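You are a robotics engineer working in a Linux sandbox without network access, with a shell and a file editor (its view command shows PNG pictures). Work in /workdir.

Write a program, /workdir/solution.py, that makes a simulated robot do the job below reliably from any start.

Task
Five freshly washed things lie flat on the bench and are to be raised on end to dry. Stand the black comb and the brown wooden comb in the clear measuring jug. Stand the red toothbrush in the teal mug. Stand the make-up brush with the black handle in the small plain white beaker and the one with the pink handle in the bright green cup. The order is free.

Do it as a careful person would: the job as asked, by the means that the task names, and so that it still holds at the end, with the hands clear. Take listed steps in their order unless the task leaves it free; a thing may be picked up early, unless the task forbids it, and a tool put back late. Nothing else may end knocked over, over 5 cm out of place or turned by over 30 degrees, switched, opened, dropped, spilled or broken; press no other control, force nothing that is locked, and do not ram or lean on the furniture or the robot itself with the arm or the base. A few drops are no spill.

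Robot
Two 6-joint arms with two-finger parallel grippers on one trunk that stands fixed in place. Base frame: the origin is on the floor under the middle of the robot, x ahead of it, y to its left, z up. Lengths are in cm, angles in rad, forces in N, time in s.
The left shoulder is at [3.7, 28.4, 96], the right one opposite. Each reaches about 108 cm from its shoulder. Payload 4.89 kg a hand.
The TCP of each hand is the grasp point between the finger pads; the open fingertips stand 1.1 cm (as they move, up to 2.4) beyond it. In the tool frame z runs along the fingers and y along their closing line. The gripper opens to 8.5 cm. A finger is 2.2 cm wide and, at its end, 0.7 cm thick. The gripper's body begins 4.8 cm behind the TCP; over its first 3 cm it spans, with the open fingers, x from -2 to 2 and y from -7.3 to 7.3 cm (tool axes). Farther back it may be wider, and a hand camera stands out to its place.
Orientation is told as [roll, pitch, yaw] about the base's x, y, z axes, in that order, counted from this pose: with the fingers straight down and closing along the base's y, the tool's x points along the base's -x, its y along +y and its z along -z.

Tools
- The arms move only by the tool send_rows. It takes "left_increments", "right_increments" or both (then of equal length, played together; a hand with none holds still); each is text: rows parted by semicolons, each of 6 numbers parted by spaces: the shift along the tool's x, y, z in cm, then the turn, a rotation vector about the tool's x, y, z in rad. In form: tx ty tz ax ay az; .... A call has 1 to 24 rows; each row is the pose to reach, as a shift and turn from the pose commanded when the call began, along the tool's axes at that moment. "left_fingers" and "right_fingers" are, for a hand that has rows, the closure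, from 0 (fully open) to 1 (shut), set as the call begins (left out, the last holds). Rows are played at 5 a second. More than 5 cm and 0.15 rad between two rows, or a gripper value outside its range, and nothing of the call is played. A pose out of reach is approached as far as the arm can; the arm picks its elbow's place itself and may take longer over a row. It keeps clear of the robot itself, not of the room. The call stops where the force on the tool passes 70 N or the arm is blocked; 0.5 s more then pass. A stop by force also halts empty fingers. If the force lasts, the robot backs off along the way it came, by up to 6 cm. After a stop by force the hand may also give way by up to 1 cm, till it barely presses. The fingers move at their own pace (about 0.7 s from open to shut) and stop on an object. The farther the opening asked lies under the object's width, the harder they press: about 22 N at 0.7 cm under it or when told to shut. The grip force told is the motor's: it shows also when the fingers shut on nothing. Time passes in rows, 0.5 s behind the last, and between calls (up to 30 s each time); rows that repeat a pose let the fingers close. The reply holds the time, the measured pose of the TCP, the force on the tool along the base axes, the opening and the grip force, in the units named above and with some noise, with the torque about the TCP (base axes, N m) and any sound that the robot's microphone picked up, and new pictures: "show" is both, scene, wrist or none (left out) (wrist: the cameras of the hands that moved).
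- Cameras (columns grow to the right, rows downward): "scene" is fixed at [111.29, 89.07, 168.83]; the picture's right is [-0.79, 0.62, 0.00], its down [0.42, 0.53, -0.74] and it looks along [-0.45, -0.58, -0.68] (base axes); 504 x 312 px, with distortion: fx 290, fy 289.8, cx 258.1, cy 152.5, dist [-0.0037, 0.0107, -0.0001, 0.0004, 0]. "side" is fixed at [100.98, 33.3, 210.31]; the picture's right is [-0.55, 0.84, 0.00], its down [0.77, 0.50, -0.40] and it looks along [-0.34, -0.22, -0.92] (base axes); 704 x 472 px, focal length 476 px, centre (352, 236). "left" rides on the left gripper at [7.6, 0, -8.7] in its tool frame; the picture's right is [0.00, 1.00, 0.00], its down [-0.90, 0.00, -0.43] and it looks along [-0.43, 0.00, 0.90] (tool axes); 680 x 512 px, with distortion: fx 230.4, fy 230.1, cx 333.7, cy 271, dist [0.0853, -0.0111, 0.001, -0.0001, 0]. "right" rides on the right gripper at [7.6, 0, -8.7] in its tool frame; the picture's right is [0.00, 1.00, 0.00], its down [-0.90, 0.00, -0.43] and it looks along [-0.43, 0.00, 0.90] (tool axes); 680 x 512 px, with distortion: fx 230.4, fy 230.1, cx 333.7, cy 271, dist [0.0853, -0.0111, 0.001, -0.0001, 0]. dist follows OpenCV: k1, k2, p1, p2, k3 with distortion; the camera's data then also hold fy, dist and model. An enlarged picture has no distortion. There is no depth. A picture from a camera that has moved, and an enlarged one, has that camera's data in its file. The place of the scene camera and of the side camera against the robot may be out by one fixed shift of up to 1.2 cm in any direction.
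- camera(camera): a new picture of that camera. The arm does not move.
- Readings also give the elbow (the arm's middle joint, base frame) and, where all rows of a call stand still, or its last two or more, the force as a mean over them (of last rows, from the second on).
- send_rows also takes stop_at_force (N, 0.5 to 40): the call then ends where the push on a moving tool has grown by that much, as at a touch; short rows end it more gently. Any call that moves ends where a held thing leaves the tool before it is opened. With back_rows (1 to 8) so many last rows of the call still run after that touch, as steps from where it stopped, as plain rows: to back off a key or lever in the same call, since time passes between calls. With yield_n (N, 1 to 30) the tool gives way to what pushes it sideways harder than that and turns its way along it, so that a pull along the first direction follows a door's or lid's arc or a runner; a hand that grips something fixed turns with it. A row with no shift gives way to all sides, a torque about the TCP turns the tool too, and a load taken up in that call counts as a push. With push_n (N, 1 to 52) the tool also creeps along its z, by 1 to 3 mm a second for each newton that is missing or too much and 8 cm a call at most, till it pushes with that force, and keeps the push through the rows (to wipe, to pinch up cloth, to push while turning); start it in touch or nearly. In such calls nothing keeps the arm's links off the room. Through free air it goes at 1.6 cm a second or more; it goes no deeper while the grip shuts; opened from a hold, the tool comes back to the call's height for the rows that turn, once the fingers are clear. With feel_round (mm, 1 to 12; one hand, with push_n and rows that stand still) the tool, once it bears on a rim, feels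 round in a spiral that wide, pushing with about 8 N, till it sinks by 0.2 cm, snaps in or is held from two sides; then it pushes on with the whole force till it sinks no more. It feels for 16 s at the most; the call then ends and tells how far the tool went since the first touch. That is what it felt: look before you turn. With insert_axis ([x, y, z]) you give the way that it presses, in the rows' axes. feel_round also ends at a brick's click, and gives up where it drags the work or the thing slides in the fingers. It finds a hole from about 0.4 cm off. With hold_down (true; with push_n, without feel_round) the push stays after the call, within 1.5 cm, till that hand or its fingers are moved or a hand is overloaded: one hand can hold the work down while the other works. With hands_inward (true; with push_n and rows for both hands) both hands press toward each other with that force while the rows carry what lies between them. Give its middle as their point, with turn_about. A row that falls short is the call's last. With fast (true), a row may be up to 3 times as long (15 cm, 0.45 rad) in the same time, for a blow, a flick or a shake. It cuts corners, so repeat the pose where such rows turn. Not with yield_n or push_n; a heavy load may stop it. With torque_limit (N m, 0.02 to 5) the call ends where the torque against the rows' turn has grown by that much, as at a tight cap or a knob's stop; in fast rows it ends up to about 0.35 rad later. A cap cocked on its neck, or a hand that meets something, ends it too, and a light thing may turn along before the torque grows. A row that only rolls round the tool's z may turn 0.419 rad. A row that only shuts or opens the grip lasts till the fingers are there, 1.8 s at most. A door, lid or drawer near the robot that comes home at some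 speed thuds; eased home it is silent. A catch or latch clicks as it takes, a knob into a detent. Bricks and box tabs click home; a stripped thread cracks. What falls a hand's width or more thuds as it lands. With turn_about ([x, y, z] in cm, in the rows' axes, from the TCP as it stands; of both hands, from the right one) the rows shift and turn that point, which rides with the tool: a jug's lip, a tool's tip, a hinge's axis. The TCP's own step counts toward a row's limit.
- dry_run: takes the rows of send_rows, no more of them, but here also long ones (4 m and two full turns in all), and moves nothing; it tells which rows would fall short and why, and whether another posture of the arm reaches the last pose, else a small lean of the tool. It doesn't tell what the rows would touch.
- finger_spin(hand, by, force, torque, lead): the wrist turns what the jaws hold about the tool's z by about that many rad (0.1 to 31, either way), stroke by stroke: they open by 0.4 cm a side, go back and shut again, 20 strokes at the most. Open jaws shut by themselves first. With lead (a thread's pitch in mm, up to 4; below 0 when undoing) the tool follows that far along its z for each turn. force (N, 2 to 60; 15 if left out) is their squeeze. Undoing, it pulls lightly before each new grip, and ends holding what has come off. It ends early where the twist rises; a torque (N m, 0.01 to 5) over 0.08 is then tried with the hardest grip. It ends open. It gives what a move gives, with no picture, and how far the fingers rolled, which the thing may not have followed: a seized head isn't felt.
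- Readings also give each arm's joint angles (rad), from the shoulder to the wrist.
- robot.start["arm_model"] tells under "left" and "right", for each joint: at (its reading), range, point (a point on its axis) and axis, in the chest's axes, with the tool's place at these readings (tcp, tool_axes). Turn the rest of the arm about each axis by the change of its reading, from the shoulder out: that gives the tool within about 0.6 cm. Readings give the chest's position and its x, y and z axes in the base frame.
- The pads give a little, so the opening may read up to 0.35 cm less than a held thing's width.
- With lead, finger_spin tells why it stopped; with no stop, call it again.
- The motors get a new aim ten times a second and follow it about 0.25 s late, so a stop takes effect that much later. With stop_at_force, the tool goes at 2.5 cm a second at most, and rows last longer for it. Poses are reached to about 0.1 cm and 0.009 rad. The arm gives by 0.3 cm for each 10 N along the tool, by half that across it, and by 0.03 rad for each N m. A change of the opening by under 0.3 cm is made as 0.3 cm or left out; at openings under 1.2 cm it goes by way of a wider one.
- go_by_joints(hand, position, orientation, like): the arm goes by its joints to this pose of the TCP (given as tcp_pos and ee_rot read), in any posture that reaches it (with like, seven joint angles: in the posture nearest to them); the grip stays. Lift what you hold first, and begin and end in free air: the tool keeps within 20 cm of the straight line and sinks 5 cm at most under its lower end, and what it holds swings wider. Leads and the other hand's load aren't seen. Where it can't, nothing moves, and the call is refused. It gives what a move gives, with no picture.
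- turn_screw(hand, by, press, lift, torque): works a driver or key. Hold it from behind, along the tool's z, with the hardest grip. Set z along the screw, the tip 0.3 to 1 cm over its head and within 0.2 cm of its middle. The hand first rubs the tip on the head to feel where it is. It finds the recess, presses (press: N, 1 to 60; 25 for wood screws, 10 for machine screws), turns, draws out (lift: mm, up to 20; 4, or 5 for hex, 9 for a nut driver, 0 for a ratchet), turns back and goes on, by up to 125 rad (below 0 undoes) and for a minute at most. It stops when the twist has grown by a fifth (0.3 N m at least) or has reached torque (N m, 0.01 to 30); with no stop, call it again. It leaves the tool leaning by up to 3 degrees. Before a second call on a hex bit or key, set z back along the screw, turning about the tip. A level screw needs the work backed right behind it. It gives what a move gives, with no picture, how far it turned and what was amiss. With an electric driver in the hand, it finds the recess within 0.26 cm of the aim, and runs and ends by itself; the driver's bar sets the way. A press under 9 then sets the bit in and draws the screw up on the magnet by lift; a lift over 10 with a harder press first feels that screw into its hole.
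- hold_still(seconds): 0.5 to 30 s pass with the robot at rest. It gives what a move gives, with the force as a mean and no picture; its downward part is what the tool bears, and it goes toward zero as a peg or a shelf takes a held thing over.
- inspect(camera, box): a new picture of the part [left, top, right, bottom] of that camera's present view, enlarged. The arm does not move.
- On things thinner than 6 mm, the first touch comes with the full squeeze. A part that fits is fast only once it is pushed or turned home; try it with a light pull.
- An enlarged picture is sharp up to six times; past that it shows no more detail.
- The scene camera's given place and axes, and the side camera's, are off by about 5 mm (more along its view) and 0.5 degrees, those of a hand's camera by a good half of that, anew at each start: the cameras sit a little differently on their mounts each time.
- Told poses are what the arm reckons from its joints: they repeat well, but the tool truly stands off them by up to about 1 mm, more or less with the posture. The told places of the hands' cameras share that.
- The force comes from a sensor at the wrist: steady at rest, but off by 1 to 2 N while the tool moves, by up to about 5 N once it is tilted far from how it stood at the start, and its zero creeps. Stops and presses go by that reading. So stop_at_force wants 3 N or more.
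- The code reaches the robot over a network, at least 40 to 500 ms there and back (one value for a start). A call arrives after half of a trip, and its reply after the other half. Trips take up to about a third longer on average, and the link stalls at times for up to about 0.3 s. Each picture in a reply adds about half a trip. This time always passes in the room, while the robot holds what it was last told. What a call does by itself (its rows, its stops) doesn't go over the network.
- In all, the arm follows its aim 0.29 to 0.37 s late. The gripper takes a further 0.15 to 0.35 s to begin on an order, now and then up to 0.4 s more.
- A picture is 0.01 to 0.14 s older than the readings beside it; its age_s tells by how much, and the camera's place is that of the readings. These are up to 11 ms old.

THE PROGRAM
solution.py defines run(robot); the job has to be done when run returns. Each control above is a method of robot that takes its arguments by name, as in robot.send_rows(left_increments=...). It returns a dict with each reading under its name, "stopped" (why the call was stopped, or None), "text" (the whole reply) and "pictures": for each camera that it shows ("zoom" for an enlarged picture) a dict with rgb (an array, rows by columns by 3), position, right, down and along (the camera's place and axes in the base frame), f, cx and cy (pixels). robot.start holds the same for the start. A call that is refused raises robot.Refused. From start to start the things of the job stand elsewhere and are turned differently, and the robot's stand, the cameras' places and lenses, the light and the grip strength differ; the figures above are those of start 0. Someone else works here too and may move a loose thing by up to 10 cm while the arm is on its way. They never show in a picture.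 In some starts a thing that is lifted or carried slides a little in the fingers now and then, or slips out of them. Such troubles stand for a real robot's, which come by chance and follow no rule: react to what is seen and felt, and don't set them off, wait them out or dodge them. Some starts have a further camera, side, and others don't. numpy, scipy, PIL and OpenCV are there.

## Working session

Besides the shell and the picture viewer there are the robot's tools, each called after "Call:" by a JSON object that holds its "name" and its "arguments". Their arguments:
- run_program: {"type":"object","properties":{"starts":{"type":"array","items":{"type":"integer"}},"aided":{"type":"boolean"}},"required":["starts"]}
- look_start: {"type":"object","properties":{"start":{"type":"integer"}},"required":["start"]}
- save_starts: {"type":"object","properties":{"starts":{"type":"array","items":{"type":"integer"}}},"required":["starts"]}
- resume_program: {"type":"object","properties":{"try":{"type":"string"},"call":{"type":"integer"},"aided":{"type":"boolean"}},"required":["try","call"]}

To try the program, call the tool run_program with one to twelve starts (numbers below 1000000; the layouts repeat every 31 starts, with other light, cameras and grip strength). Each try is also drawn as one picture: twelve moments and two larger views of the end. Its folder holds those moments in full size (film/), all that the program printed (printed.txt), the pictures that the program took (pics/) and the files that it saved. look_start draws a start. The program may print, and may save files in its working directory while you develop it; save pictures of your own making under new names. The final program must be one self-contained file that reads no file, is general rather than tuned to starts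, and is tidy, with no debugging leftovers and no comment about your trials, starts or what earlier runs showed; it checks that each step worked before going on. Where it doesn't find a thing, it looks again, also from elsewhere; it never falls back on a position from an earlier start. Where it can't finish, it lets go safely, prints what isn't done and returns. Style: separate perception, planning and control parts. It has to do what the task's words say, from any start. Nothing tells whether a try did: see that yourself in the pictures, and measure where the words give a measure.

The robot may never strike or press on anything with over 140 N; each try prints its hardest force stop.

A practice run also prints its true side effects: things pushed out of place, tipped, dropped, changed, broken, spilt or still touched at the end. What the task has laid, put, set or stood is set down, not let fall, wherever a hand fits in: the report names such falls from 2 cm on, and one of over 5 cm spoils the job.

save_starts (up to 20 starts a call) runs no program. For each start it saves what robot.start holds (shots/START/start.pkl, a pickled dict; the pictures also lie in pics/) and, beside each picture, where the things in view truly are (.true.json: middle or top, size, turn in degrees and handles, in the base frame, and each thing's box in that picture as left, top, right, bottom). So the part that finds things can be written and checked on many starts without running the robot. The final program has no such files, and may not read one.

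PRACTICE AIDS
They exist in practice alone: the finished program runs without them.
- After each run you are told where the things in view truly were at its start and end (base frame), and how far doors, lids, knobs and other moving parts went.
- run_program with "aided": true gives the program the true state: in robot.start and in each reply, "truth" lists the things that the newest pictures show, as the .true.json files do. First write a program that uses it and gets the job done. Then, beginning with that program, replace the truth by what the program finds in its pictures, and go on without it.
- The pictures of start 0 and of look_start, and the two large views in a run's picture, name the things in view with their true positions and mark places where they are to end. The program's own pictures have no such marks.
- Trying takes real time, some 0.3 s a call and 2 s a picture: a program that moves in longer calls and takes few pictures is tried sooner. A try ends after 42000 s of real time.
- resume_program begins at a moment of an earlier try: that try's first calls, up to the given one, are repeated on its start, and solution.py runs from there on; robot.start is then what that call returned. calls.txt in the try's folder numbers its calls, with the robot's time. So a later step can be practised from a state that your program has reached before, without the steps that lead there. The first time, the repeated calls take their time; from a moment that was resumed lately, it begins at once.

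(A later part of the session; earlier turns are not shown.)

```bash
cd /workdir; cat src/p3_planning.py src/p4_control.py
```

```text
# ======================================================================================
# Planning
# ======================================================================================

ROLL_LIMIT = 2.9            # of the last joint, either way
TILT_LIMIT = np.radians(68)  # of the tool from straight down
FAR = 5.0                   # gaps beyond this do not matter
HOVER = 9.0                 # how far back along the fingers a grasp is begun
JAW_PLAY = 1.7              # how much wider than a thing the jaws stand open
OVER_RIM = 2.5              # how high over the rim a foot waits before it goes in
DETOUR = 9.0                # the cost of laying a thing down elsewhere to take it anew
HOPELESS = 40.0             # a plan that costs more than this is not carried out


class Arm:
    """One arm with its elbow up; its measures come from the robot's own model."""

    def __init__(self, start, hand):
        model = start["arm_model"][hand]
        base, _, _, elbow, wrist, fork, flange, tcp = np.array([*model["point"], model["tcp"]])
        _, across, _, _, _, link, pointing = np.array(model["axis"])
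        self.base = base + start["chest position"]
        self.upper = np.linalg.norm(np.cross(elbow - base, across))
        self.fore = np.linalg.norm(wrist - elbow)
        self.offset = (fork - base) @ across
        self.link = abs((flange - fork) @ link)
        self.hand = abs((tcp - fork) @ pointing)

    def wrist(self, positions, pointing):
        """The wrist's centre and the directions of the shoulder's axis and of the wrist's link."""
        centre = positions - self.hand * pointing
        x, y, _ = np.moveaxis(centre - self.base, -1, 0)
        bearing = np.arctan2(y, x) - np.arcsin(self.offset / np.maximum(np.hypot(x, y), 20))
        across = heading(bearing + np.pi / 2)
        return centre, across, unit(np.cross(pointing, across))

    def span(self, positions, pointing):
        """The line from the shoulder to the forearm's end."""
        centre, across, link = self.wrist(positions, pointing)
        return centre - self.link * link - self.offset * across - self.base

    def slack(self, poses):
        """How much farther the arm could stretch."""
        return self.upper + self.fore - np.linalg.norm(self.span(poses[..., :3, 3], poses[..., :3, 2]), axis=-1)

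    def roll(self, poses):
        link = self.wrist(poses[..., :3, 3], poses[..., :3, 2])[2]
        return np.arctan2((link * poses[..., :3, 1]).sum(-1), -(link * poses[..., :3, 0]).sum(-1))

    def poses(self, positions, pointing, roll):
        """Tool poses from the fingers' direction and the last joint's angle."""
        link = self.wrist(positions, pointing)[2]
        x = -(np.cos(roll)[..., None] * link + np.sin(roll)[..., None] * np.cross(pointing, link))
        return frame(positions, np.stack([x, np.cross(pointing, x), pointing], -1))

    def within_reach(self, poses):
        """The poses, drawn level toward the shoulder where the arm would be stretched out."""
        span = self.span(poses[..., :3, 3], poses[..., :3, 2])
        most = np.sqrt(np.maximum((self.upper + self.fore - 0.7) ** 2 - span[..., 2:] ** 2, 0))
        level = span * [1, 1, 0]
        return shifted(poses, -unit(level) * np.maximum(np.linalg.norm(level, axis=-1, keepdims=True) - most, 0))

    def strain(self, poses):
        """A cost that rises steeply toward the ends of the arm's range."""
        tilt = np.arccos(np.clip(-poses[..., 2, 2], -1, 1))
        margins = [(self.slack(poses) - 0.5) / 1.0, (ROLL_LIMIT - abs(self.roll(poses))) / 0.08, (TILT_LIMIT - tilt) / 0.15]
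        return sum(np.where(margin < 0, 1e3, 3 * np.exp(-abs(margin))) for margin in margins)

    def spheres(self, poses):
        """Spheres that fill the arm, from the shoulder to the wrist."""
        pointing = poses[..., :3, 2]
        centre, across, link = self.wrist(poses[..., :3, 3], pointing)
        span = self.span(poses[..., :3, 3], pointing)
        length = np.linalg.norm(span, axis=-1, keepdims=True)
        along = np.minimum((length ** 2 + self.upper ** 2 - self.fore ** 2) / (2 * length), self.upper)
        elbow = self.base + unit(span) * along + np.cross(unit(span), across) * np.sqrt(self.upper ** 2 - along ** 2)
        end, fork = self.base + span, centre - self.link * link
        return np.concatenate([chain(self.base + self.offset * across, elbow + self.offset * across, 6.5, 6),
                               chain(elbow, end, 4.5, 9), chain(end - 0.15 * (fork - end), fork, 4.4, 4),
                               chain(fork - 2 * link, centre, 4.4, 4),
                               chain(centre - 2 * pointing, centre + 7 * pointing, 4.3, 3)], -2)


def body_spheres(arm, pose, opening):
    """Spheres that fill an arm and its hand."""
    return np.vstack([arm.spheres(pose), carried(pose, hand_spheres(opening))])


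def wall_distance(vessel, points):
    """How far points lie from a vessel's wall."""
    kind = vessel.kind
    radius = np.linalg.norm(points[..., :2] - vessel.centre[:2], axis=-1) - kind.base + kind.wall / 2
    rise, flare = points[..., 2] - vessel.centre[2], kind.rim - kind.base
    share = np.clip((radius * flare + rise * kind.height) / (flare ** 2 + kind.height ** 2), 0, 1)
    return np.hypot(radius - share * flare, rise - share * kind.height) - kind.wall / 2


class Obstacles:
    """Everything that a hand, its arm and its load have to keep clear of."""

    def __init__(self, scene, but=None, more=()):
        self.scene = scene
        self.groups = [vessel.fittings() for vessel in scene.vessels.values() if vessel.kind.clear]
        self.groups += [thing.spheres() for thing in scene.things.values() if thing.kind is not but]
        self.groups += list(more)

    def gaps(self, spheres):
        """The least gap of each set of spheres (..., n, 4) to what has a known shape."""
        centres, radii = spheres[..., :3], spheres[..., 3]
        gaps = np.full(radii.shape, FAR)
        for vessel in self.scene.vessels.values():
            gaps = np.minimum(gaps, wall_distance(vessel, centres) - radii)
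        for group in self.groups:
            low, high = (group[:, :3] - group[:, 3:]).min(0), (group[:, :3] + group[:, 3:]).max(0)
            near = np.maximum(low - centres, centres - high).max(-1) < gaps + radii
            gaps[near] = np.minimum(gaps[near], (cdist(centres[near], group[:, :3]) - group[:, 3]).min(1) - radii[near])
        return gaps.min(-1)

    def crowding(self, spheres, grounded=False):
        """A cost of being near things. The clutter's shape is only roughly known, so it counts softly."""
        cost = 10 * np.exp(-self.gaps(spheres) / 0.6)
        cost += 3 * np.exp(-np.minimum((self.scene.clutter(spheres[..., :3]) - spheres[..., 3]).min(-1), FAR))
        if not grounded:
            cost += 10 * np.exp(-((spheres[..., 2] - spheres[..., 3]).min(-1) - self.scene.height) / 0.4)
        return cost

    def cost(self, arm, poses, opening, load=None):
        """The crowding of each tool pose."""
        cost = self.crowding(carried(poses, pad_spheres(opening)), grounded=True)
        for spheres in (carried(poses, gripper_spheres(opening)), carried(poses, CAMERA_SPHERES), arm.spheres(poses)):
            cost += self.crowding(spheres)
        return cost if load is None else cost + 0.3 * self.crowding(carried(poses, load.spheres()), grounded=True)


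def route(obstacles, arm, start, goal, opening, load=None):
    """A path of tool poses that goes up, across and down, as low as is well clear; and its crowding."""
    ends = np.array([start, goal])
    share = np.r_[np.zeros(8), np.linspace(0, 1, 40), np.ones(8)]
    lifted = np.r_[np.linspace(0, 1, 8, endpoint=False), np.ones(40), np.linspace(1, 0, 9)[1:]]
    blend = np.c_[1 - share, share]
    direct, pointing, roll = blend @ ends[:, :3, 3], unit(blend @ ends[:, :3, 2]), blend @ arm.roll(ends)
    options = []
    for extra in (None, 0, 4, 8, 13, 19, 26):
        rise = 0 if extra is None else lifted * (ends[:, 2, 3].max() + extra - direct[:, 2])
        path = arm.within_reach(arm.poses(direct + np.multiply.outer(rise, UP), pointing, roll))
        path[[0, -1]] = ends
        crowding = obstacles.cost(arm, path, opening, load)
        added = np.max(crowding - np.where(share < 0.5, crowding[0], crowding[-1]) * (1 - lifted))
        options.append((10 * added + 0.1 * np.max(rise) + crowding.mean(), added, path))
        if added < 0.1:
            break
    _, added, path = min(options, key=lambda option: option[0])
    return path, added


def backed(poses, distance):
    """The poses drawn back along the fingers."""
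    return shifted(poses, -distance * poses[..., :3, 2])


# ---- Where to put a thing ------------------------------------------------------------

@dataclass
class Goal:
    """A pose, or a stack of poses, to bring a thing to: down from entry above it, then across by press."""
    pose: np.ndarray
    press: np.ndarray
    cost: np.ndarray
    entry: float

    def __getitem__(self, index):
        return Goal(self.pose[index], self.press[index], self.cost[index], self.entry)

    def tool(self, load, height=None):
        """The tool's pose at the goal or, given a height, on the way down to it."""
        face = np.diag([1.0, -1, -1, 1]) if load.hold[2, 2] > 0 else np.eye(4)
        tool = self.pose @ face @ np.linalg.inv(load.hold)
        return tool if height is None else shifted(tool, height * UP - self.press)


def standing_goals(kind, vessel):
    """Ways to lean a thing on a vessel's rim, steeply enough for its foot not to skid."""
    shape = vessel.kind
    spins = [0] if kind.flat else [0, -0.4, 0.4, -0.8, 0.8]
    bearing, lean, spin, gap = combos(np.radians(np.arange(0, 360, 15)), np.radians([10, 13, 16, 19]), spins, [0.2, 0.9]).T
    out, depth = heading(bearing), shape.height - shape.floor
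    foot = shape.rim - shape.wall - 0.8 - depth * np.tan(lean)
    poses = leaning_poses(kind, vessel, np.c_[out[:, :2] * foot[:, None], bearing, spin, gap])
    cost = 3 * gap + (spin / 0.6) ** 2 + 15 * abs(lean - np.radians(11))
    return Goal(poses, out * (np.maximum(foot, 0.6) * (gap < 0.5))[:, None], cost, depth + OVER_RIM)


def lying_goals(obstacles, kind, place):
    """Ways to lay a thing flat near a place, with room round its head for a hand."""
    scene = obstacles.scene
    x, y, angle = combos(np.arange(-32, 33, 4), np.arange(-32, 33, 4), np.radians(np.arange(0, 360, 30))).T
    rows = np.c_[x + place[0], y + place[1], 0 * x + scene.height + kind.level + 0.1, angle, 0 * x + kind.slope]
    poses = lying_poses(kind, rows, 1)
    good = inset(scene.outline, transform(poses, np.array([[0, 0, 0], [kind.length, 0, 0]]))).min(1) > 4
    head = kind.grips[0]
    room = np.vstack([chain([0, 0, 0], [kind.length, 0, 0], 2.5, 8), chain([head + 4, -5, 9], [head + 4, 5, 9], 4, 3)])
    cost = obstacles.crowding(carried(poses[good], room), grounded=True) + 0.06 * np.hypot(x, y)[good]
    return Goal(poses[good], np.zeros((good.sum(), 3)), cost, 3.0)[np.argsort(cost)[:300]]


def plan_placing(obstacles, arm, load, goals):
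    """The best of the goals for a held thing, with its whole cost; or None."""
    def strain(goals):
        return np.max([arm.strain(goals.tool(load, height)) for height in (None, goals.entry)], 0) \
            + arm.strain(arm.within_reach(backed(goals.tool(load), HOVER)))

    def crowding_there(goals):
        return obstacles.cost(arm, goals.tool(load), load.width + JAW_PLAY)

    def crowding_on_the_way(goals):
        down = np.array([goals.tool(load, height) for height in np.linspace(0, goals.entry, 5)])
        away = np.array([backed(goals.tool(load), distance) for distance in (3, 6, HOVER)])
        return obstacles.cost(arm, down, load.width, load).max(0) + obstacles.cost(arm, away, load.width + JAW_PLAY).max(0)

    for added, kept in ((strain, 300), (crowding_there, 40), (crowding_on_the_way, 1)):
        if not len(goals.cost):
            return None
        goals = replace(goals, cost=goals.cost + added(goals))
        goals = goals[np.argsort(goals.cost)[:min(kept, (goals.cost < HOPELESS).sum())]]
    return goals[0] if len(goals.cost) else None


# ---- How to take a thing -------------------------------------------------------------

def grasp_styles(thing, for_standing):
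    """Rows of (grip's place, lean over the head, roll about the thing, camera's turn), and a cost of each."""
    kind = thing.kind
    if abs(thing.pose[2, 0]) > 0.6:
        rolls = [0, 180] if kind.flat else np.arange(-180, 180, 30)
    else:
        rolls = [0] if kind.flat else [-18, -12, -6, 0, 6, 12, 18]
    if for_standing:
        grips, leans = kind.grips, [0, 12, 20, 28, 36, 44]
    else:
        grips = [x for x in np.arange(1.5, kind.length - 1.4, 1.5) if np.ptp(kind.width(x + np.array([-1.3, 0, 1.3]))) < 0.4]
        leans = [-45, -30, -15, 0, 15, 30, 45]
    rows = combos(grips, np.radians(leans), np.radians(rolls), [0, np.pi])
    grip, lean, roll, camera = rows.T
    cost = (roll / 0.17) ** 2 * (abs(thing.pose[2, 0]) <= 0.6)
    if for_standing:
        return rows, cost + ((lean - 0.48) / 0.3) ** 2 + 2.5 * (camera > 0)
    return rows, cost + (lean / 0.6) ** 2 + ((grip - kind.length / 2) / 5) ** 2


def grasp_poses(thing, styles, floor):
    """Tool poses that pinch a thing across its width, with the pads as far round it as the floor allows."""
    kind, (grip, lean, roll, camera) = thing.kind, styles.T
    along = thing.pose[:3, 0]
    side = thing.pose[:3, 1] * (1 if thing.pose[2, 2] > 0 else -1) if kind.flat else unit(np.cross(UP, along))
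    axes = np.stack([along, side, np.cross(along, side)], -1) @ turn(roll[:, None] * [1, 0, 0]) \
        @ turn(lean[:, None] * [0, 1, 0]) @ TOOL_DOWN @ turn(camera[:, None] * UP)
    width = kind.width(grip)
    overhang = abs(axes[:, 2, 0]) * PAD_HALF_WIDTH + abs(axes[:, 2, 1]) * ((width + JAW_PLAY) / 2 + PAD_THICKNESS)
    depth = np.minimum((thing.point(grip)[:, 2] - floor - overhang) / np.maximum(-axes[:, 2, 2], 0.1), 1.0)
    half = PAD_HALF_WIDTH / np.cos(lean)
    covered = np.clip((depth + 0.2) / np.maximum(abs(np.sin(lean)), 1e-3), -half, half)
    centres = thing.point(grip + np.sign(lean) * (covered - half) / 2) + np.outer(np.mean(kind.edges(grip), 0), thing.pose[:3, 1])
    return frame(centres - axes[:, :, 2] * (fingertip(width) - depth)[:, None], axes)


def lowest_pad(tool, opening):
    corners = combos([-PAD_HALF_WIDTH, PAD_HALF_WIDTH], np.array([-1, 1]) * (opening / 2 + PAD_THICKNESS), [fingertip(opening)])
    return transform(tool, corners)[:, 2].min()


def pinched(hand, thing, tool, grip):
    """The load that a thing makes once the pads have centred it between them."""
    kind, hold = thing.kind, np.linalg.inv(tool) @ thing.pose
    along = unit(hold[:3, 0] * [1, 0, 1])
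    across = np.array([0, np.sign(hold[1, 1] if kind.flat else -along[0]), 0])
    foot = (hold[:3, 3] + grip * hold[:3, 0]) * [1, 0, 1] - grip * along - np.mean(kind.edges(grip)) * across
    return Load(hand, kind, frame(foot, np.stack([along, across, np.cross(along, across)], -1)), float(kind.width(grip)))


@dataclass
class Plan:
    hand: str
    style: np.ndarray       # a row of grasp_styles
    for_standing: bool      # else the thing is only moved to a place with more room
    cost: float

    @property
    def grip(self):
        return self.style[0]

    def grasp(self, thing, floor):
        return grasp_poses(thing, self.style[None], floor)[0]


def plan_grasp(obstacles, arms, thing, goals, for_standing):
    """The hand and grasp that serve best both to take a thing and to bring it to a goal, or None."""
    floor = obstacles.scene.height
    styles, liking = grasp_styles(thing, for_standing)
    tools, widths = grasp_poses(thing, styles, floor), thing.kind.width(styles[:, 0])
    stages = np.array([backed(tools, distance) for distance in (0, 3, 6, HOVER)])
    plans = []
    for hand, arm in arms.items():
        cost = liking + arm.strain(stages[:2]).max(0) + 1e3 * (abs(arm.roll(stages[-1])) > ROLL_LIMIT)
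        for width in np.unique(widths[cost < HOPELESS]):
            these = (widths == width) & (cost < HOPELESS)
            cost[these] += obstacles.cost(arm, arm.within_reach(stages[:, these]), width + JAW_PLAY).max(0)
        plans += [Plan(hand, styles[i], for_standing, cost[i]) for i in np.flatnonzero(cost < HOPELESS)]
    best = None
    for plan in sorted(plans, key=lambda plan: plan.cost)[:24]:
        if best and plan.cost + goals.cost.min() + 1 > best.cost:
            break
        load = pinched(plan.hand, thing, plan.grasp(thing, floor), plan.grip)
        goal = plan_placing(obstacles, arms[plan.hand], load, goals)
        if goal and plan.cost + goal.cost < (best.cost if best else HOPELESS):
            best = replace(plan, cost=plan.cost + goal.cost)
    return best


def plan_move(scene, arms, kind, detours):
    """The best way to go on with a thing: straight to its vessel, or first to a place with more room."""
    thing, obstacles = scene.things[kind], Obstacles(scene, kind)
    direct = plan_grasp(obstacles, arms, thing, standing_goals(kind, scene.vessels[kind.vessel]), True)
    margin = DETOUR * (1 + detours)
    if direct and direct.cost < margin + 3:
        return direct
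    detour = plan_grasp(obstacles, arms, thing, lying_goals(obstacles, kind, thing.middle), False)
    return detour if not direct or (detour and detour.cost + margin < direct.cost) else direct


# ---- Where to look from --------------------------------------------------------------

def plan_look(obstacles, arm, target, screens, eyes=(), facing=UP * 0):
    """A roomy tool pose whose camera sees a point past the screening spheres; and its cost.

    It keeps away from eyes that have looked already, and looks along the line of facing if it can.
    """
    bearing, pitch, distance, roll = combos(np.radians(np.arange(0, 360, 20)), np.radians([38, 52, 66, 80]),
                                            [28, 35, 43], [-1.5, 0, 1.5]).T
    sight = heading(bearing) * np.cos(pitch)[:, None] - UP * np.sin(pitch)[:, None]
    eye = target - distance[:, None] * sight
    poses = arm.poses(eye - CAMERA_PLACE[2] * sight, sight, roll)
    poses = shifted(poses, eye - transform(poses, CAMERA_PLACE[None])[:, 0])
    cost = arm.strain(poses) + ((pitch - 0.95) / 0.4) ** 2 + (distance - 28) / 8 + 0.2 * abs(roll)
    cost += 6 * (np.linalg.norm(facing) - abs(sight @ facing)) + np.maximum(abs(eye[:, 1] - arm.base[1]) - 55, 0) / 4
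    for used in eyes:
        cost += 12 * np.exp(-(np.linalg.norm(eye - used, axis=1) / 16) ** 2)
    good = np.argsort(cost)[:200]
    poses, cost = poses[good], cost[good]
    for spheres in (carried(poses, hand_spheres(JAW_MAX)), arm.spheres(poses)):
        cost += obstacles.crowding(spheres + [0, 0, 0, 2.5])
    if len(screens):
        lines = chain(eye[good], target - 7 * sight[good], 0, 12)[..., :3]
        gaps = (cdist(lines.reshape(-1, 3), screens[:, :3]) - screens[:, 3]).reshape(len(good), -1).min(1)
        cost += 6 * ramp(gaps, 5, 0)
    return poses[np.argmin(cost)], cost.min()

# ======================================================================================
# Control
# ======================================================================================

MOST_ROWS = 24
SETTLING_ROWS = 2
TURN_PER_CM = 0.03          # a turn of this many rad takes as long as a shift of 1 cm
FREE, LADEN, CAREFUL, CREEP = 3.4, 2.2, 0.5, 0.08   # paces, in cm per row
BUMP, TOUCH = 7.0, 4.0      # forces that end a careful move and a feeling move


class Setback(Exception):
    """A step did not work out."""


class Blocked(Setback):
    """A hand did not get where it was to go."""


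def paced(path, pace):
    """A path's poses, one for each row of the given pace, with a gentle start and end."""
    turns = Rotation.from_matrix(path[:, :3, :3])
    steps = np.maximum(np.linalg.norm(np.diff(path[:, :3, 3], axis=0), axis=1),
                       (turns[:-1].inv() * turns[1:]).magnitude() / TURN_PER_CM)
    marks = np.r_[0, np.cumsum(steps + 1e-6)]
    weights = np.r_[0.5, np.ones(int(marks[-1] / pace)), 0.5]
    at = np.minimum(marks[-1] * np.cumsum(weights) / weights.sum(), marks[-1])
    positions = np.stack([np.interp(at, marks, path[:, axis, 3]) for axis in range(3)], -1)
    return frame(positions, Slerp(marks, turns)(at).as_matrix())


class Hands:
    """Plays paths of tool poses on the robot and keeps its newest reading."""

    def __init__(self, robot):
        self.robot, self.reading = robot, robot.start

    def pose(self, hand):
        return tool_pose(self.reading, hand)

    def opening(self, hand):
        return float(np.clip(self.reading[hand + "_grip_width"], 0, JAW_MAX))

    def pictures(self, hands):
        self.play({hand: self.pose(hand)[None] for hand in hands}, show="wrist")
        return self.reading

    def play(self, poses, **options):
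        for hand, path in poses.items():
            local = np.linalg.inv(self.pose(hand)) @ path
            rows = np.c_[local[:, :3, 3], Rotation.from_matrix(local[:, :3, :3]).as_rotvec()]
            options[hand + "_increments"] = "; ".join(" ".join(f"{value:.4f}" for value in row) for row in rows)
        self.reading = self.robot.send_rows(**options)

    def follow(self, paths, pace, **options):
        """Move hands through their poses, together; tell whether they got through without a stop."""
        paths = {hand: paced(np.array([self.pose(hand), *path]), pace) for hand, path in paths.items()}
        count = max(map(len, paths.values()))
        for rows in np.array_split(np.arange(count), -(-count // (MOST_ROWS - SETTLING_ROWS))):
            rows = np.r_[rows, [rows[-1]] * SETTLING_ROWS]
            self.play({hand: path[np.minimum(rows, len(path) - 1)] for hand, path in paths.items()}, **options)
            if self.reading["stopped"] or any(self.distance(hand, path[min(rows[-1], len(path) - 1)]) > 1.5
                                              for hand, path in paths.items()):
                return False
        return True

    def distance(self, hand, pose):
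        return float(np.linalg.norm(self.pose(hand)[:3, 3] - pose[:3, 3]))

    def move(self, hand, pose, pace, **options):
        return self.follow({hand: [pose]}, pace, **options)

    def set_jaws(self, hand, opening):
        if abs(self.opening(hand) - opening) > 0.25:
            self.play({hand: np.array([self.pose(hand)] * 5)}, **{hand + "_fingers": 1 - opening / JAW_MAX})
```

```bash
cd /workdir; cat src/p5_job.py; cat devlog.py
```

```text
# ======================================================================================
# The job
# ======================================================================================

def look_pose(x, y, z, tilt=0.0, yaw=0.0):
    return frame([x, y, z], turn([0, -tilt, 0]) @ turn(yaw * UP) @ TOOL_DOWN)


SURVEY = (
    {"left": look_pose(68, 10, 120), "right": look_pose(68, -62, 120)},
    {"left": look_pose(68, 36, 120), "right": look_pose(68, -36, 120)},
    {"left": look_pose(68, 62, 120), "right": look_pose(68, -10, 120)},
    {"left": look_pose(89, 52, 116, 0.35, -1.57), "right": look_pose(86, -11, 116, 0.4, 1.57)},
    {"left": look_pose(87, 15, 116, 0.4, -1.57), "right": look_pose(89, -48, 116, 0.35, 1.57)},
)
PARKED = {"left": look_pose(55, 58, 122), "right": look_pose(55, -58, 122)}
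MOST_TRIES = 6              # for each thing
MOST_LOOKS = 4              # for each approach


def other(hand):
    return HANDS[1 - HANDS.index(hand)]


class Job:
    def __init__(self, robot):
        self.hands = Hands(robot)
        self.arms = {hand: Arm(robot.start, hand) for hand in HANDS}
        self.mounts = {}        # of the cameras
        self.scene = None
        self.load = None
        self.felt = False       # whether a hand has felt the bench's height
        self.places = {}        # over which each thing was last known to be

    # ---- Getting about ----

    def body(self, hand):
        return body_spheres(self.arms[hand], self.hands.pose(hand), self.hands.opening(hand))

    def obstacles(self, hand, more=()):
        return Obstacles(self.scene, None, [body + [0, 0, 0, 3.0] for body in (self.body(other(hand)), *more)])

    def way(self, hand, goal):
        load = self.load if self.load and self.load.hand == hand else None
        return route(self.obstacles(hand), self.arms[hand], self.hands.pose(hand), goal, self.hands.opening(hand), load)

    def travel(self, hand, goal):
        if self.hands.distance(hand, goal) < 0.3 and np.allclose(self.hands.pose(hand)[:3, :3], goal[:3, :3], atol=0.02):
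            return
        path, crowding = self.way(hand, goal)
        if crowding > 2: print('  crowded way', hand, round(crowding, 1))  #DEV
        if crowding > HOPELESS:
            raise Blocked(f"the {hand} hand has no clear way")
        arrived = self.hands.follow({hand: path}, LADEN if self.load and self.load.hand == hand else FREE)
        self.check_grip()
        if not arrived:
            print('  held up', hand, self.hands.reading['stopped'], [l[:150] for l in self.hands.reading['text'].split('\n') if 'short' in l])  #DEV
            raise Blocked(f"the {hand} hand was held up on its way")

    def feel(self, hand, poses, pace=CAREFUL, force=BUMP):
        """Move with a light touch; tell whether the hand got through."""
        arrived = self.hands.follow({hand: poses}, pace, stop_at_force=force)
        self.check_grip()
        return arrived

    def check_grip(self):
        load = self.load
        if load:
            self.places[load.kind] = Thing(load.kind, self.hands.pose(load.hand) @ load.hold).middle
            if self.hands.opening(load.hand) < min(0.5 * load.width, 0.25):
                self.load = None
                note('slip', hand=load.hand, kind=load.kind)  #DEV
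                raise Setback("it slipped out of the fingers")

    def withdraw(self, hand):
        """Draw an empty hand back along its fingers."""
        pose = self.hands.pose(hand)
        self.hands.move(hand, self.arms[hand].within_reach(backed(pose, 2.5)), CAREFUL)
        self.hands.move(hand, self.arms[hand].within_reach(backed(pose, HOVER)), LADEN)

    def park(self):
        for hand in sorted(HANDS, key=lambda hand: self.hands.distance(hand, PARKED[hand])):
            self.travel(hand, PARKED[hand])
            self.hands.set_jaws(hand, JAW_MAX)

    # ---- Looking ----

    def look(self, *hands):
        reading = self.hands.pictures(hands)
        note('look', hands=hands, scene=self.scene, load=self.load)  #DEV
        self.check_grip()
        views = [View(reading, hand, self.mounts[hand]) for hand in hands]
        for view, hand in zip(views, hands):
            view.mask(self.body(other(hand)), 0.2)
        return views

    def look_around(self, place, hands=HANDS, count=3):
        """Near views of a place from several sides, taken by whichever of the given hands gets there best."""
        views = []
        for _ in range(count):
            eyes = [view.eye for view in views]
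            options = {hand: plan_look(self.obstacles(hand), self.arms[hand], place, self.body(other(hand)), eyes) for hand in hands}
            hand = min(options, key=lambda hand: options[hand][1])
            if options[hand][1] < HOPELESS:
                with suppress(Blocked):
                    self.travel(hand, options[hand][0])
                views += self.look(hand)
        return views

    def sweep(self):
        """Views of the whole bench from above."""
        readings = [] if self.mounts else [self.hands.reading]
        for poses in SURVEY:
            self.hands.follow({hand: [pose] for hand, pose in poses.items()}, FREE)
            readings.append(self.hands.pictures(HANDS))
            note('sweep')  #DEV
        self.hands.follow({hand: [pose] for hand, pose in PARKED.items()}, FREE)
        self.mounts = self.mounts or {hand: camera_mount(readings, hand) for hand in HANDS}
        return [View(reading, hand, self.mounts[hand]) for reading in readings[-len(SURVEY):] for hand in HANDS]

    def survey(self):
        """Find all vessels and things anew; what does not show clearly is looked for from nearer."""
        if self.scene:
            self.park()
        views = self.sweep()
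        if not self.scene:
            height = bench_height(views)
            self.scene = Scene(height, bench_outline(views, height))
        scene = self.scene
        scene.take_in(views)
        scene.map_clutter(views)
        print('survey', round(scene.height, 2), [round(v.score, 2) for v in scene.vessels.values()], [(k.name[:7], round(t.score, 2), int(scene.stands(k))) for k, t in scene.things.items()])  #DEV
        for kind in THINGS:
            thing = scene.things.get(kind)
            if kind in self.places and not scene.stands(kind) and not (thing and thing.score > CLEARLY_SEEN):
                place = (thing.middle if thing else self.places[kind]) * [1, 1, 0] + scene.height * UP
                scene.seek_fallen(self.look_around(place + 3 * UP) or views, kind, place)
                print('  fallen', kind.name, kind in scene.things and (scene.things[kind].score, scene.things[kind].middle.round(1), scene.things[kind].pose[:3, 0].round(2)))  #DEV
                self.park()
        if scene.missing():
            for place in scene.spread():
                views += self.look_around(place, count=2)
                self.park()
            scene.take_in(views, scene.missing())
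        self.places.update({kind: thing.middle for kind, thing in scene.things.items()})

    def sight(self, hand, thing):
        """Where a thing is now, as a hand's camera shows it."""
        scene, views = self.scene, self.look(hand)
        vessels = scene.vessels.values()
        fits = [best_of([refit_lying(views, thing, vessels)], STILL_SEEN)]
        if not fits[0] or fits[0].score < CLEARLY_SEEN or fits[0].offset(thing) > 1:
            middle = thing.middle[:2]
            fits.append(best_of([find_lying(views, thing.kind, scene.height, vessels, middle - SEARCH, middle + SEARCH)], CLEARLY_SEEN))
        seen = scene.note_thing(thing.kind, fits, 0)
        if not seen:
            raise Setback("it is no longer where it was")
        self.places[thing.kind] = seen.middle
        if seen.offset(thing) > 0.8 or seen.score < 0.7: print('  sight', round(seen.score, 2), round(seen.offset(thing), 1))  #DEV
        return seen

    # ---- Taking ----

    def approach(self, kind, detours):
        """Bring a hand's open pads round a thing, following it if it is moved; give the plan."""
        hands, scene = self.hands, self.scene
        for _ in range(MOST_LOOKS):
            thing, plan = scene.things[kind], plan_move(scene, self.arms, kind, detours)
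            if not plan:
                raise Setback("no hand can get at it")
            if plan.cost > 12 or not plan.for_standing: print('  plan', kind.name, plan.hand, plan.style.round(2), plan.for_standing, round(plan.cost))  #DEV
            hand = plan.hand
            self.travel(other(hand), PARKED[other(hand)])
            hands.set_jaws(hand, kind.width(plan.grip) + JAW_PLAY)
            self.travel(hand, self.arms[hand].within_reach(backed(plan.grasp(thing, scene.height), HOVER)))
            seen = self.sight(hand, thing)
            if seen.offset(thing) > 1.5:
                continue
            grasp = plan.grasp(seen, scene.height)
            hands.move(hand, backed(grasp, 4), LADEN)
            try:
                if self.feel(hand, [shifted(grasp, UP)]) and self.sight(hand, seen).offset(seen) < 1.2:
                    return plan
            except Setback:
                self.withdraw(hand)
                raise
            self.withdraw(hand)
        raise Setback("the hand did not get round it")

    def touch_down(self, plan, kind):
        """Lower the pads until they rest beside a thing; the first touch tells the bench's true height."""
        hands, scene, hand = self.hands, self.scene, plan.hand
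        thing = scene.things[kind]
        grasp = plan.grasp(thing, scene.height)
        if lowest_pad(grasp, hands.opening(hand)) > scene.height + 0.4:
            self.feel(hand, [grasp], CREEP, TOUCH)
            return
        hands.move(hand, shifted(grasp, (0.5 if self.felt else 0.9) * UP), CAREFUL)
        if self.feel(hand, [shifted(grasp, -(0.4 if self.felt else 1.2) * UP)], CREEP, TOUCH):
            print('  no touch')  #DEV
            return
        rise = lowest_pad(hands.pose(hand), hands.opening(hand)) + 0.05 - scene.height
        if abs(rise) > 0.15 or not self.felt: print('  touch', round(rise, 2), round(scene.height + rise, 2))  #DEV
        if not self.felt or rise < 0:
            scene.raise_by(rise)
        self.felt = True
        hands.move(hand, shifted(hands.pose(hand), 0.14 * UP), CREEP)

    def take(self, kind, detours):
        """Pinch a thing and lift it clear; give the plan."""
        hands, scene = self.hands, self.scene
        plan = self.approach(kind, detours)
        hand = plan.hand
        self.touch_down(plan, kind)
        hands.set_jaws(hand, 0)
        thing, pose = scene.things[kind], hands.pose(hand)
        load = pinched(hand, thing, pose, plan.grip)
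        if not max(0.25, load.width - 0.7) < hands.opening(hand) < load.width + 0.7:
            print('  width', hands.opening(hand))  #DEV
            hands.set_jaws(hand, load.width + JAW_PLAY)
            self.withdraw(hand)
            raise Setback("the fingers missed it")
        self.load = load
        del scene.things[kind]
        self.feel(hand, [shifted(pose, 1.5 * UP)])
        for vessel in scene.vessels.values():
            if np.linalg.norm((thing.point(np.array([0, kind.length])) - vessel.centre), axis=1).min() < vessel.kind.base:
                self.feel(hand, [shifted(pose, (vessel.kind.height + OVER_RIM) * UP)])
        self.travel(hand, self.arms[hand].within_reach(shifted(hands.pose(hand), 3 * UP)))
        return plan

    # ---- Putting ----

    def post_watcher(self, goal):
        """Bring the idle hand's camera to where it sees the held thing go to its goal."""
        load, watcher = self.load, other(self.load.hand)
        arm = self.arms[load.hand]
        over, there = goal.tool(load, goal.entry), goal.tool(load)
        poses = [*self.way(load.hand, over)[0][::8], over, there, backed(there, HOVER)]
        bodies = [body_spheres(arm, pose, load.width) for pose in poses]
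        target = goal.pose[:3, 3] + (goal.entry - 1) * UP
        pose, cost = plan_look(self.obstacles(watcher, bodies), self.arms[watcher], target,
                               np.vstack(bodies[-3:]), facing=over[:3, 1])
        if cost > 10: print('  watcher', round(cost, 1))  #DEV
        if cost < HOPELESS:
            self.hands.set_jaws(watcher, JAW_MAX)
            with suppress(Blocked):
                self.travel(watcher, pose)

    def hold_is_steady(self, views):
        """Tell whether the held thing still sits in the fingers as was thought; if not, note how it does."""
        load, tool = self.load, self.hands.pose(self.load.hand)
        seen = best_of([refit_held(views, load, tool, self.scene.vessels.values())], HELD_SEEN)
        self.log += f" h{seen.score if seen else 0:.2f} {seen.offset(Thing(load.kind, tool @ load.hold)) if seen else 0:.1f}"  #DEV
        if not seen or seen.offset(Thing(load.kind, tool @ load.hold)) < 1.0:
            return True
        self.load = replace(load, hold=np.linalg.inv(tool) @ seen.pose)
        return False

    def vessel_is_there(self, views):
        """Tell whether the held thing's vessel still stands where it did."""
        load = self.load
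        vessel = self.scene.vessels[load.kind.vessel]
        for view in views:
            view.mask(carried(self.hands.pose(load.hand), load.spheres()), 0.3)
        found = vessel_near(views, vessel)
        self.log += f" v{found.score if found else 0:.2f} {np.linalg.norm(found.centre - vessel.centre) if found else 0:.1f}"  #DEV
        return bool(found) and np.linalg.norm(found.centre - vessel.centre) < 1.2

    def refind_vessel(self):
        kind = self.load.kind.vessel
        vessel = self.scene.vessels[kind]
        views = self.look_around(vessel.centre + vessel.kind.height / 2 * UP, [other(self.load.hand)])
        self.scene.seek_vessel(views, kind)
        if kind not in self.scene.vessels:
            raise Setback(f"the {kind.name} is no longer where it was")
        print('  vessel moved', (self.scene.vessels[kind].centre - vessel.centre).round(1), self.scene.vessels[kind].score)  #DEV

    def insert(self):
        """Lower the held thing into its vessel, watching both; tell whether it got to the floor."""
        hand, kind = self.load.hand, self.load.kind
        goals = standing_goals(kind, self.scene.vessels[kind.vessel])
        goal = plan_placing(Obstacles(self.scene), self.arms[hand], self.load, goals)
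        if not goal:
            raise Setback("it cannot be stood up as it is held")
        self.post_watcher(goal)
        over = goal.tool(self.load, goal.entry)
        self.travel(hand, over)
        views = self.look(*HANDS)
        if not self.hold_is_steady(views):
            return False
        for height in (goal.entry - OVER_RIM - 2, 0.8):
            unmoved = self.vessel_is_there(views if height > 1 else self.look(*HANDS))
            if not (unmoved and self.feel(hand, [goal.tool(self.load, height)])):
                self.feel(hand, [over])
                self.refind_vessel()
                return False
        there = goal.tool(self.load)
        self.feel(hand, [shifted(there, 0.5 * UP)])
        self.feel(hand, [there], CREEP, TOUCH)
        return True

    def let_go(self):
        load, self.load = self.load, None
        self.scene.things[load.kind] = Thing(load.kind, self.hands.pose(load.hand) @ load.hold)
        self.hands.set_jaws(load.hand, load.width + JAW_PLAY)
        self.withdraw(load.hand)

    def lay_down(self):
        """Put the held thing flat on a free part of the bench."""
        load, hand = self.load, self.load.hand
        self.travel(other(hand), PARKED[other(hand)])
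        obstacles = self.obstacles(hand)
        goal = plan_placing(obstacles, self.arms[hand], load, lying_goals(obstacles, load.kind, self.places[load.kind]))
        if not goal:
            raise Setback("there is no room to lay it down")
        self.travel(hand, goal.tool(load, goal.entry))
        if self.feel(hand, [goal.tool(load, 0.8)]):
            self.feel(hand, [goal.tool(load, -0.2)], CREEP, TOUCH)
        self.let_go()
        self.scene.things[load.kind].score = 1.0

    def stand(self, kind):
        """Stand one thing in its vessel, and see that it stands."""
        scene, detours = self.scene, 0
        self.log = kind.name[:7]  #DEV
        while not self.take(kind, detours).for_standing:
            self.lay_down()
            detours += 1
            if detours > 2:
                raise Setback("it cannot be taken near its head")
        if not any(self.insert() for _ in range(MOST_LOOKS)):
            raise Setback("it did not go in")
        self.let_go()
        standing = find_standing(self.look(*HANDS), kind, scene.vessels[kind.vessel], scene.vessels.values())
        print(self.log, 'st %.2f' % (standing.score if standing else 0))  #DEV
        if not scene.note_thing(kind, [standing], STANDING_SEEN):
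            raise Setback("it does not show in its vessel")

    def free_hands(self):
        """Get rid of a load gently: on a free place if that can be done, else on whatever is under it."""
        if self.load:
            try:
                self.lay_down()
            except Setback:
                if self.load:
                    pose = self.hands.pose(self.load.hand)
                    self.hands.move(self.load.hand, shifted(pose, (self.scene.height - pose[2, 3]) * UP), CAREFUL, stop_at_force=TOUCH)
                    self.let_go()

    def work(self):
        """Stand up what can be stood up, until a survey finds nothing more to do."""
        tries, surveyed = dict.fromkeys(THINGS, 0), False
        for _ in range(3 * MOST_TRIES * len(THINGS)):
            try:
                if not surveyed:
                    self.free_hands()
                    self.survey()
                    surveyed, fresh = True, True
                waiting = [kind for kind in THINGS if kind in self.scene.things and kind.vessel in self.scene.vessels
                           and not self.scene.stands(kind) and tries[kind] < MOST_TRIES]
                if not waiting:
                    if fresh:
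                        return
                    surveyed = False
                    continue
                kind, fresh = min(waiting, key=lambda kind: tries[kind] // 2), False
                tries[kind] += 1
                self.stand(kind)
            except Setback as setback:
                print(getattr(self, 'log', ''))  #DEV
                print(f"Setback: {setback}. Looking at the bench again.")
                surveyed = False


def run(robot):
    job = Job(robot)
    job.work()
    job.free_hands()
    job.park()
    undone = [kind for kind in THINGS if not job.scene.stands(kind)]
    for kind in undone:
        print(f"Not done: the {kind.name} is not seen standing in the {kind.vessel.name}.")
    if not undone:
        print("All five things are seen standing in their vessels.")
# appended to the development build: records the replies, and strips the truth from what the program sees
import pickle as _pickle
_LOG=[]
def _plain(v):
    if isinstance(v,(ThingKind,VesselKind)): return v.name
    if isinstance(v,(Thing,Vessel,Scene,Load)): return {k:_plain(x) for k,x in v.__dict__.items() if k!='room'}
    if isinstance(v,dict): return {_plain(k):_plain(x) for k,x in v.items()}
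    return v
def note(tag,**kw): _LOG[-1].setdefault('notes',[]).append((tag,_plain(kw)))
class _Spy:
    def __init__(s,r): s.r=r; s.start=r.start; s.Refused=r.Refused; _LOG.append(dict(r.start))
    def __getattr__(s,n):
        def f(**kw):
            out=getattr(s.r,n)(**kw); rec=dict(out); rec['call']=(n,{k:v for k,v in kw.items() if 'increments' not in k}); _LOG.append(rec); return out
        return f
_run=run
def run(robot):
    try: _run(_Spy(robot))
    finally:
        import cv2
        for r in _LOG:
            r['pictures']={k:{**p,'rgb':cv2.imencode('.png',p['rgb'])[1]} for k,p in (r.get('pictures') or {}).items() if k in('left','right','zoom')}
        _pickle.dump(_LOG,open('log2.pkl','wb'))
```

```bash
cd /workdir; cat lg.py; cat t28.py t29.py; cat t15.py t23.py t25.py fin.py
```

```text
import pickle,glob,cv2,numpy as np,sys,time
from mont import mont
for f in('p0_base','p1_models','p2_perception','p3_planning'): exec(open(f'/workdir/src/{f}.py').read())
KN={k.name:k for k in THINGS+VESSELS}
def logof(d):
    log=pickle.load(open(d+'/log2.pkl','rb'))
    for r in log:
        for p in r['pictures'].values(): p['rgb']=cv2.imdecode(p['rgb'],cv2.IMREAD_COLOR)
    return log
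def notes(log,*tags): return [(r,t,n) for r in log for t,n in r.get('notes',[]) if not tags or t in tags]
def mounts(log):
    return {h:camera_mount([r for r in log if h in r['pictures'] and r[h+'_grip_width']>8.4][:6],h) for h in HANDS}
def thing_of(d): return Thing(**{**d,'kind':KN[d['kind']]})
def vessel_of(d): return Vessel(**{**d,'kind':KN[d['kind']]})
def true_thing(r,kind,near=None):
    nm={'comb':'comb','brush':'make-up brush','toothbrush':'toothbrush'}[kind.name.split()[-1]]
    c=[x for x in r.get('truth',[]) if x['name']==nm and 'size' in x and abs(x['size'][0]-kind.length)<1.5]
    if near is not None: c.sort(key=lambda x:np.linalg.norm(x['centre']-near))
    return c[0] if c else None
def load_of(d): return Load(**{**d,'kind':KN[d['kind']]})
def tpose(x,kind):
    yaw=np.radians(x['yaw'])+(np.pi if kind.flat else 0); t=np.radians(x.get('tilt',0))
    return x['centre'],yaw,t
def draw(img,view,th,col,s=1,off=(0,0)):
    x=np.linspace(0,th.kind.length,30); lo,hi=th.kind.edges(x)
    rows=np.c_[np.r_[x,x[::-1]],np.r_[np.ones(30),-np.ones(30)],np.zeros(60),np.zeros(60)]
    P=pattern_points(th.kind,rows,th.pose[None],view.eye)[0]; u,v=view.pixels(P)
    cv2.polylines(img,[np.round(np.c_[(u+.5-off[0])*s-.5,(v+.5-off[1])*s-.5]).astype(np.int32)],True,col,1,cv2.LINE_AA)
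def crop(r,h,view,pt,half=90,s=3,masked=True):
    rgb=r['pictures'][h]['rgb'].copy()
    if masked: rgb[view.open<0.5]=(rgb[view.open<0.5]*0.7+[0,0,70]).astype(np.uint8)
    u,v=view.pixels(pt[None]); u=int(np.clip(u[0],half,680-half)); v=int(np.clip(v[0],half,512-half))
    return cv2.resize(rgb[v-half:v+half,u-half:u+half],None,fx=s,fy=s,interpolation=cv2.INTER_CUBIC),(u-half,v-half)
def views_of(r,m,arms,hands=HANDS):
    vs=[View(r,h,m[h]) for h in hands]
    for v,h in zip(vs,hands):
        o=HANDS[1-HANDS.index(h)]; v.mask(body_spheres(arms[o],tool_pose(r,o),r[o+'_grip_width']),0.2)
    return vs
def true_axis(x,kind):
    yaw=np.radians(x['yaw'])+(np.pi if kind.flat else 0); t=np.radians(x.get('tilt',0))
    return heading(yaw)*np.cos(t)+UP*np.sin(t)
def foot_err(th,x):
    if not x: return -1
    a=true_axis(x,th.kind); b=a*[-1,-1,1]
    return min(np.linalg.norm(th.point(0)-(np.array(x['centre'])-q*th.kind.length/2)) for q in ((a,b) if th.kind.flat else (a,)))
def sheet(ims,cols=4,out='v.png'):
    rows=[np.hstack(ims[j:j+cols]+[ims[0]*0]*(cols-len(ims[j:j+cols]))) for j in range(0,len(ims),cols)]
    cv2.imwrite(out,np.vstack(rows)[...,::-1])
TV={'bench jug':JUG,'rinse beaker':BEAKER,'tooth mug':MUG,'soda cup':CUP}
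def first_survey(d):
    """views of the first sweep, true vessels"""
    if glob.glob(d+'/log2.pkl'): log=logof(d)
    else: log=pickle.load(open(d+'/log.pkl','rb'))
    m=mounts(log); sw=[i for i,r in enumerate(log) if len(r['pictures'])==2 and i][:5]
    if 'truth' not in log[0]:
        lay=int(d.split('start')[1])%31; tr=[x for f in glob.glob(f'/workdir/shots/{lay}/pics/*.true.json') for x in (lambda j:j if isinstance(j,list) else j.get('things',[]))(__import__('json').load(open(f)))]
    else: tr=[x for r in log[:sw[-1]+1] for x in r['truth']]
    ves={TV[x['name']]:Vessel(TV[x['name']],np.r_[x['top'][:2],86.0],np.radians(x['yaw'])) for x in tr if 'top' in x and x['name'] in TV}
    return [View(log[j],h,m[h]) for j in sw for h in HANDS],ves,[(log[j],h) for j in sw for h in HANDS]
exec(open('/workdir/lg.py').read())
import os
ds=sorted(glob.glob('runs/004_start*')+glob.glob('runs/005_start*')+glob.glob('runs/00[89]_start*')+glob.glob('runs/01*_start*'))
out={}
for d in ds:
    if not (glob.glob(d+'/log2.pkl') or glob.glob(d+'/log.pkl')): continue
    try: vs,ves,rs=first_survey(d)
    except Exception as e: print(d,e); continue
    if JUG not in ves: print(d,'no jug'); continue
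    jug=fit_vessel(vs,JUG,ves[JUG].centre); vs=best_views(vs,jug.mouth,7)
    for v in vs: v.layers={k:v.layers[k] for k in('tint','edge','metal','wood')}
    out[d[5:]]=([{k:x for k,x in v.__dict__.items()} for v in vs],jug.centre,ves[JUG].handle)
pickle.dump(out,open('/tmp/jugs.pkl','wb')); print(len(out))
exec(open('/workdir/lg.py').read())
data=pickle.load(open('/tmp/jugs.pkl','rb'))
def mk(d): v=View.__new__(View); v.__dict__.update(d); return v
ANG=np.radians(np.arange(0,360,3))
def bars(views,jug):
    (inner,top),_,(outer,_),(_,bottom)=JUG_HANDLE
    poses=frame(jug.centre,turn(ANG[:,None]*UP)); total,weights=0.0,0.0
    for a,b,n in (([inner+1.0,0,top],[outer-0.3,0,top],6),([outer,0,top-1.5],[outer,0,bottom+0.8],10)):
        P=transform(poses,chain(a,b,0,n)[:,:3]); along=unit(P[:,-1:]-P[:,:1]); side=poses[:,None,:3,1]
        for v in views:
            across=unit(np.cross(along,P-v.eye)); broad=abs((across*side).sum(-1,keepdims=True)); half=1.0*broad+0.3*np.sqrt(1-np.minimum(broad,1)**2)
            steps=[];w=np.minimum(v.detail(P),1.5)
            for s in(1,-1):
                i,seen=v.sample('tint',P+s*across*np.maximum(half-G,0)); o,seen2=v.sample('tint',P+s*across*(half+G))
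                w=w*seen*seen2*v.sample('metal',P+s*across*(half+G))[0]*v.sample('metal',P)[0]; steps.append(np.clip((i-o)/SC,-1,1))
            total=total+(w*np.min(steps,0)).sum(1); weights=weights+w.sum(1)
    return total/(weights+W0)
import inspect
src=open('src/p2_perception.py').read(); s=src[src.index('def handle_angle'):src.index('# ---- Things')]
exec(s.replace('def handle_angle','def old').replace('np.arange(0, 360, 2)','np.arange(0, 360, 3)').replace('return float(angles[np.argmax(ndimage.gaussian_filter1d(total / weights, 1, mode="wrap"))])','return total/weights'))
def rep(name,curves):
    o=[]
    for d,c in curves.items():
        c=ndimage.gaussian_filter1d(c,.7,mode='wrap'); e=abs((ANG-data[d][2]+np.pi)%(2*np.pi)-np.pi); o.append((c[e<.15].max(),c[e>.35].max()))
    o=np.array(o); print(name,'true',np.sort(o[:,0])[[0,1,2,len(o)//2]].round(2),'false',np.sort(o[:,1])[[len(o)//2,-3,-2,-1]].round(2),'margin',np.sort(o[:,0]-o[:,1])[:6].round(2))
D={d:([mk(v) for v in vs],Vessel(JUG,c)) for d,(vs,c,a) in data.items()}
O={d:old(*x) for d,x in D.items()}; rep('old',O)
for G,SC,W0 in((.3,.12,3),(.45,.12,3),(.3,.2,3),(.3,.07,3),(.3,.12,8)):
    B={d:bars(*x) for d,x in D.items()}; rep(f'bars {G} {SC} {W0}',B); rep('  sum',{d:B[d]+2*O[d] for d in D})
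exec(open('/workdir/lg.py').read())
TV={'bench jug':JUG,'rinse beaker':BEAKER,'tooth mug':MUG,'soda cup':CUP}
def truth_state(log,upto):
    ves={};things=[]
    for r in log[:upto+1]:
        for x in r.get('truth',[]):
            if 'top' in x and x['name'] in TV: ves[TV[x['name']]]=Vessel(TV[x['name']],np.r_[x['top'][:2],86.0],np.radians(x['yaw']))
    return ves
def state_of(log,i,kind,ves,span=0):
    c=[true_thing(r,kind,ves[kind.vessel].mouth) for r in log[i-span:i+1]]; c=[x for x in c if x]
    return min(c,key=lambda x:np.linalg.norm(x['centre']-ves[kind.vessel].mouth)) if c else None
def stands_true(x,v): return bool(x) and np.linalg.norm((x['centre']-v.mouth)[:2])<6 and x['tilt']>35 and x['foot_top_z'][0]<87.2
def cases(log):
    m=mounts(log); arms={h:Arm(log[0],h) for h in HANDS}; sw=[]
    for i,r in enumerate(log):
      for t,n in r.get('notes',[]):
        if t=='sweep':
            sw.append(i)
            if len(sw)%5==0: yield 'sv',i,i-sw[-5],[View(log[j],h,m[h]) for j in sw[-5:] for h in HANDS],THINGS
        if t=='look' and not n['load'] and len(n['hands'])==2:
            k=[KN[a] for a,b in n['scene']['things'].items() if b['score']==0]
            yield 'cl',i,0,views_of(r,m,arms),k
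if __name__=='__main__':
  for d in sys.argv[1:]:
    log=logof(d); res={}; nsv=0
    for tag,i,span,vs,kinds in cases(log):
        ves=truth_state(log,i); nsv+=tag=='sv'
        if tag=='sv' and nsv>1 and i<len(log)-8: continue
        for k in kinds:
            x=state_of(log,i,k,ves,span); f=find_standing(vs,k,ves[k.vessel],list(ves.values())); st=stands_true(x,ves[k.vessel])
            res.setdefault(k.name[:7],[]).append(f"{tag}{'+' if st else '-'}{f.score if f else 0:.2f}"+(f"/{np.linalg.norm(f.middle-x['centre']):.1f}" if st and f else ''))
    print(d[5:],' | '.join(k+' '+' '.join(v) for k,v in res.items()))
exec(open('/workdir/lg.py').read())
rng=np.random.default_rng(0)
for d in sys.argv[1:]:
    log=logof(d); m=mounts(log); arms={h:Arm(log[0],h) for h in HANDS}; out=[]
    for i,r in enumerate(log):
      for t,n in r.get('notes',[]):
        if t=='look' and n['load'] and len(n['hands'])==2:
            L=load_of(n['load']); tool=tool_pose(r,L.hand); ves=vessel_of(n['scene']['vessels'][L.kind.vessel.name]); vs=views_of(r,m,arms)
            if not ves.kind.clear and out and L.kind.name[:7] in out[-1]: continue
            for v in vs: v.mask(carried(tool,L.spheres()),.3)
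            s=[fit_vessel(q,ves.kind,ves.centre).score for q in (vs,[vs[1-HANDS.index(L.hand)]])]
            false=[fit_vessel(vs,ves.kind,ves.centre+rng.uniform(4,10)*heading(a)) for a in np.arange(8)*.785]
            false=max(f.score for f in false if np.linalg.norm(f.centre-ves.centre)>1.5)
            f=vessel_near(vs,replace(ves,centre=ves.centre+8*heading(rng.uniform(0,6.3))))
            out.append('%s %.2f w%.2f f%.2f%s'%(L.kind.name[:7],s[0],s[1],false,'' if f and np.linalg.norm(f.centre-ves.centre)<1 else ' LOST'))
    print(d[5:],' | '.join(out),flush=True)
exec(open('/workdir/lg.py').read())
# least true-geometry gap of either hand to the vessels over a run, and the handle's error
TV={'bench jug':JUG,'rinse beaker':BEAKER,'tooth mug':MUG,'soda cup':CUP}
for d in sys.argv[1:]:
    log=pickle.load(open(d+'/log2.pkl','rb')); arms={h:Arm(log[0],h) for h in HANDS}; ves={}; errs=[]; gaps=[]
    for r in log[:12]:
        for x in r.get('truth',[]):
            if 'top' in x and x['name'] in TV: ves[TV[x['name']]]=Vessel(TV[x['name']],np.r_[x['top'][:2],86.0],np.radians(x['yaw']))
    for i,r in enumerate(log):
        for t,n in r.get('notes',[]):
            if t=='look' and JUG.name in n['scene']['vessels']:
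                e=round(np.degrees((n['scene']['vessels'][JUG.name]['handle']-ves[JUG].handle+np.pi)%(2*np.pi)-np.pi))
                if e not in errs: errs.append(e)
        for h in HANDS:
            b=body_spheres(arms[h],tool_pose(r,h),min(r[h+'_grip_width'],8.5))
            for k,v in ves.items():
                g=wall_distance(v,b[:,:3])-b[:,3]; gaps.append((round(g.min(),1),i,k.name.split()[-1],int(g.argmin())))
            f=ves[JUG].fittings(); g=(cdist(b[:,:3],f[:,:3])-f[:,3]).min(1)-b[:,3]; gaps.append((round(g.min(),1),i,'handle',int(g.argmin())))
    print(d[5:],'handle err',errs,[(float(a),b,c,e) for a,b,c,e in sorted(gaps)[:4]])
import pickle,sys,numpy as np
for d in sys.argv[1:]:
    log=pickle.load(open(d+'/log2.pkl','rb')); last={}
    for r in log[-12:]:
        for x in r.get('truth',[]):
            if 'size' in x and x['name'] in('comb','toothbrush','make-up brush'):
                k=x['name'][:4]+str(round(x['size'][0]))
                if 'make' in k: k+=str(round(x['centre'][1]))
                last[k]=x['tilt']
    print(d[5:],last)
```

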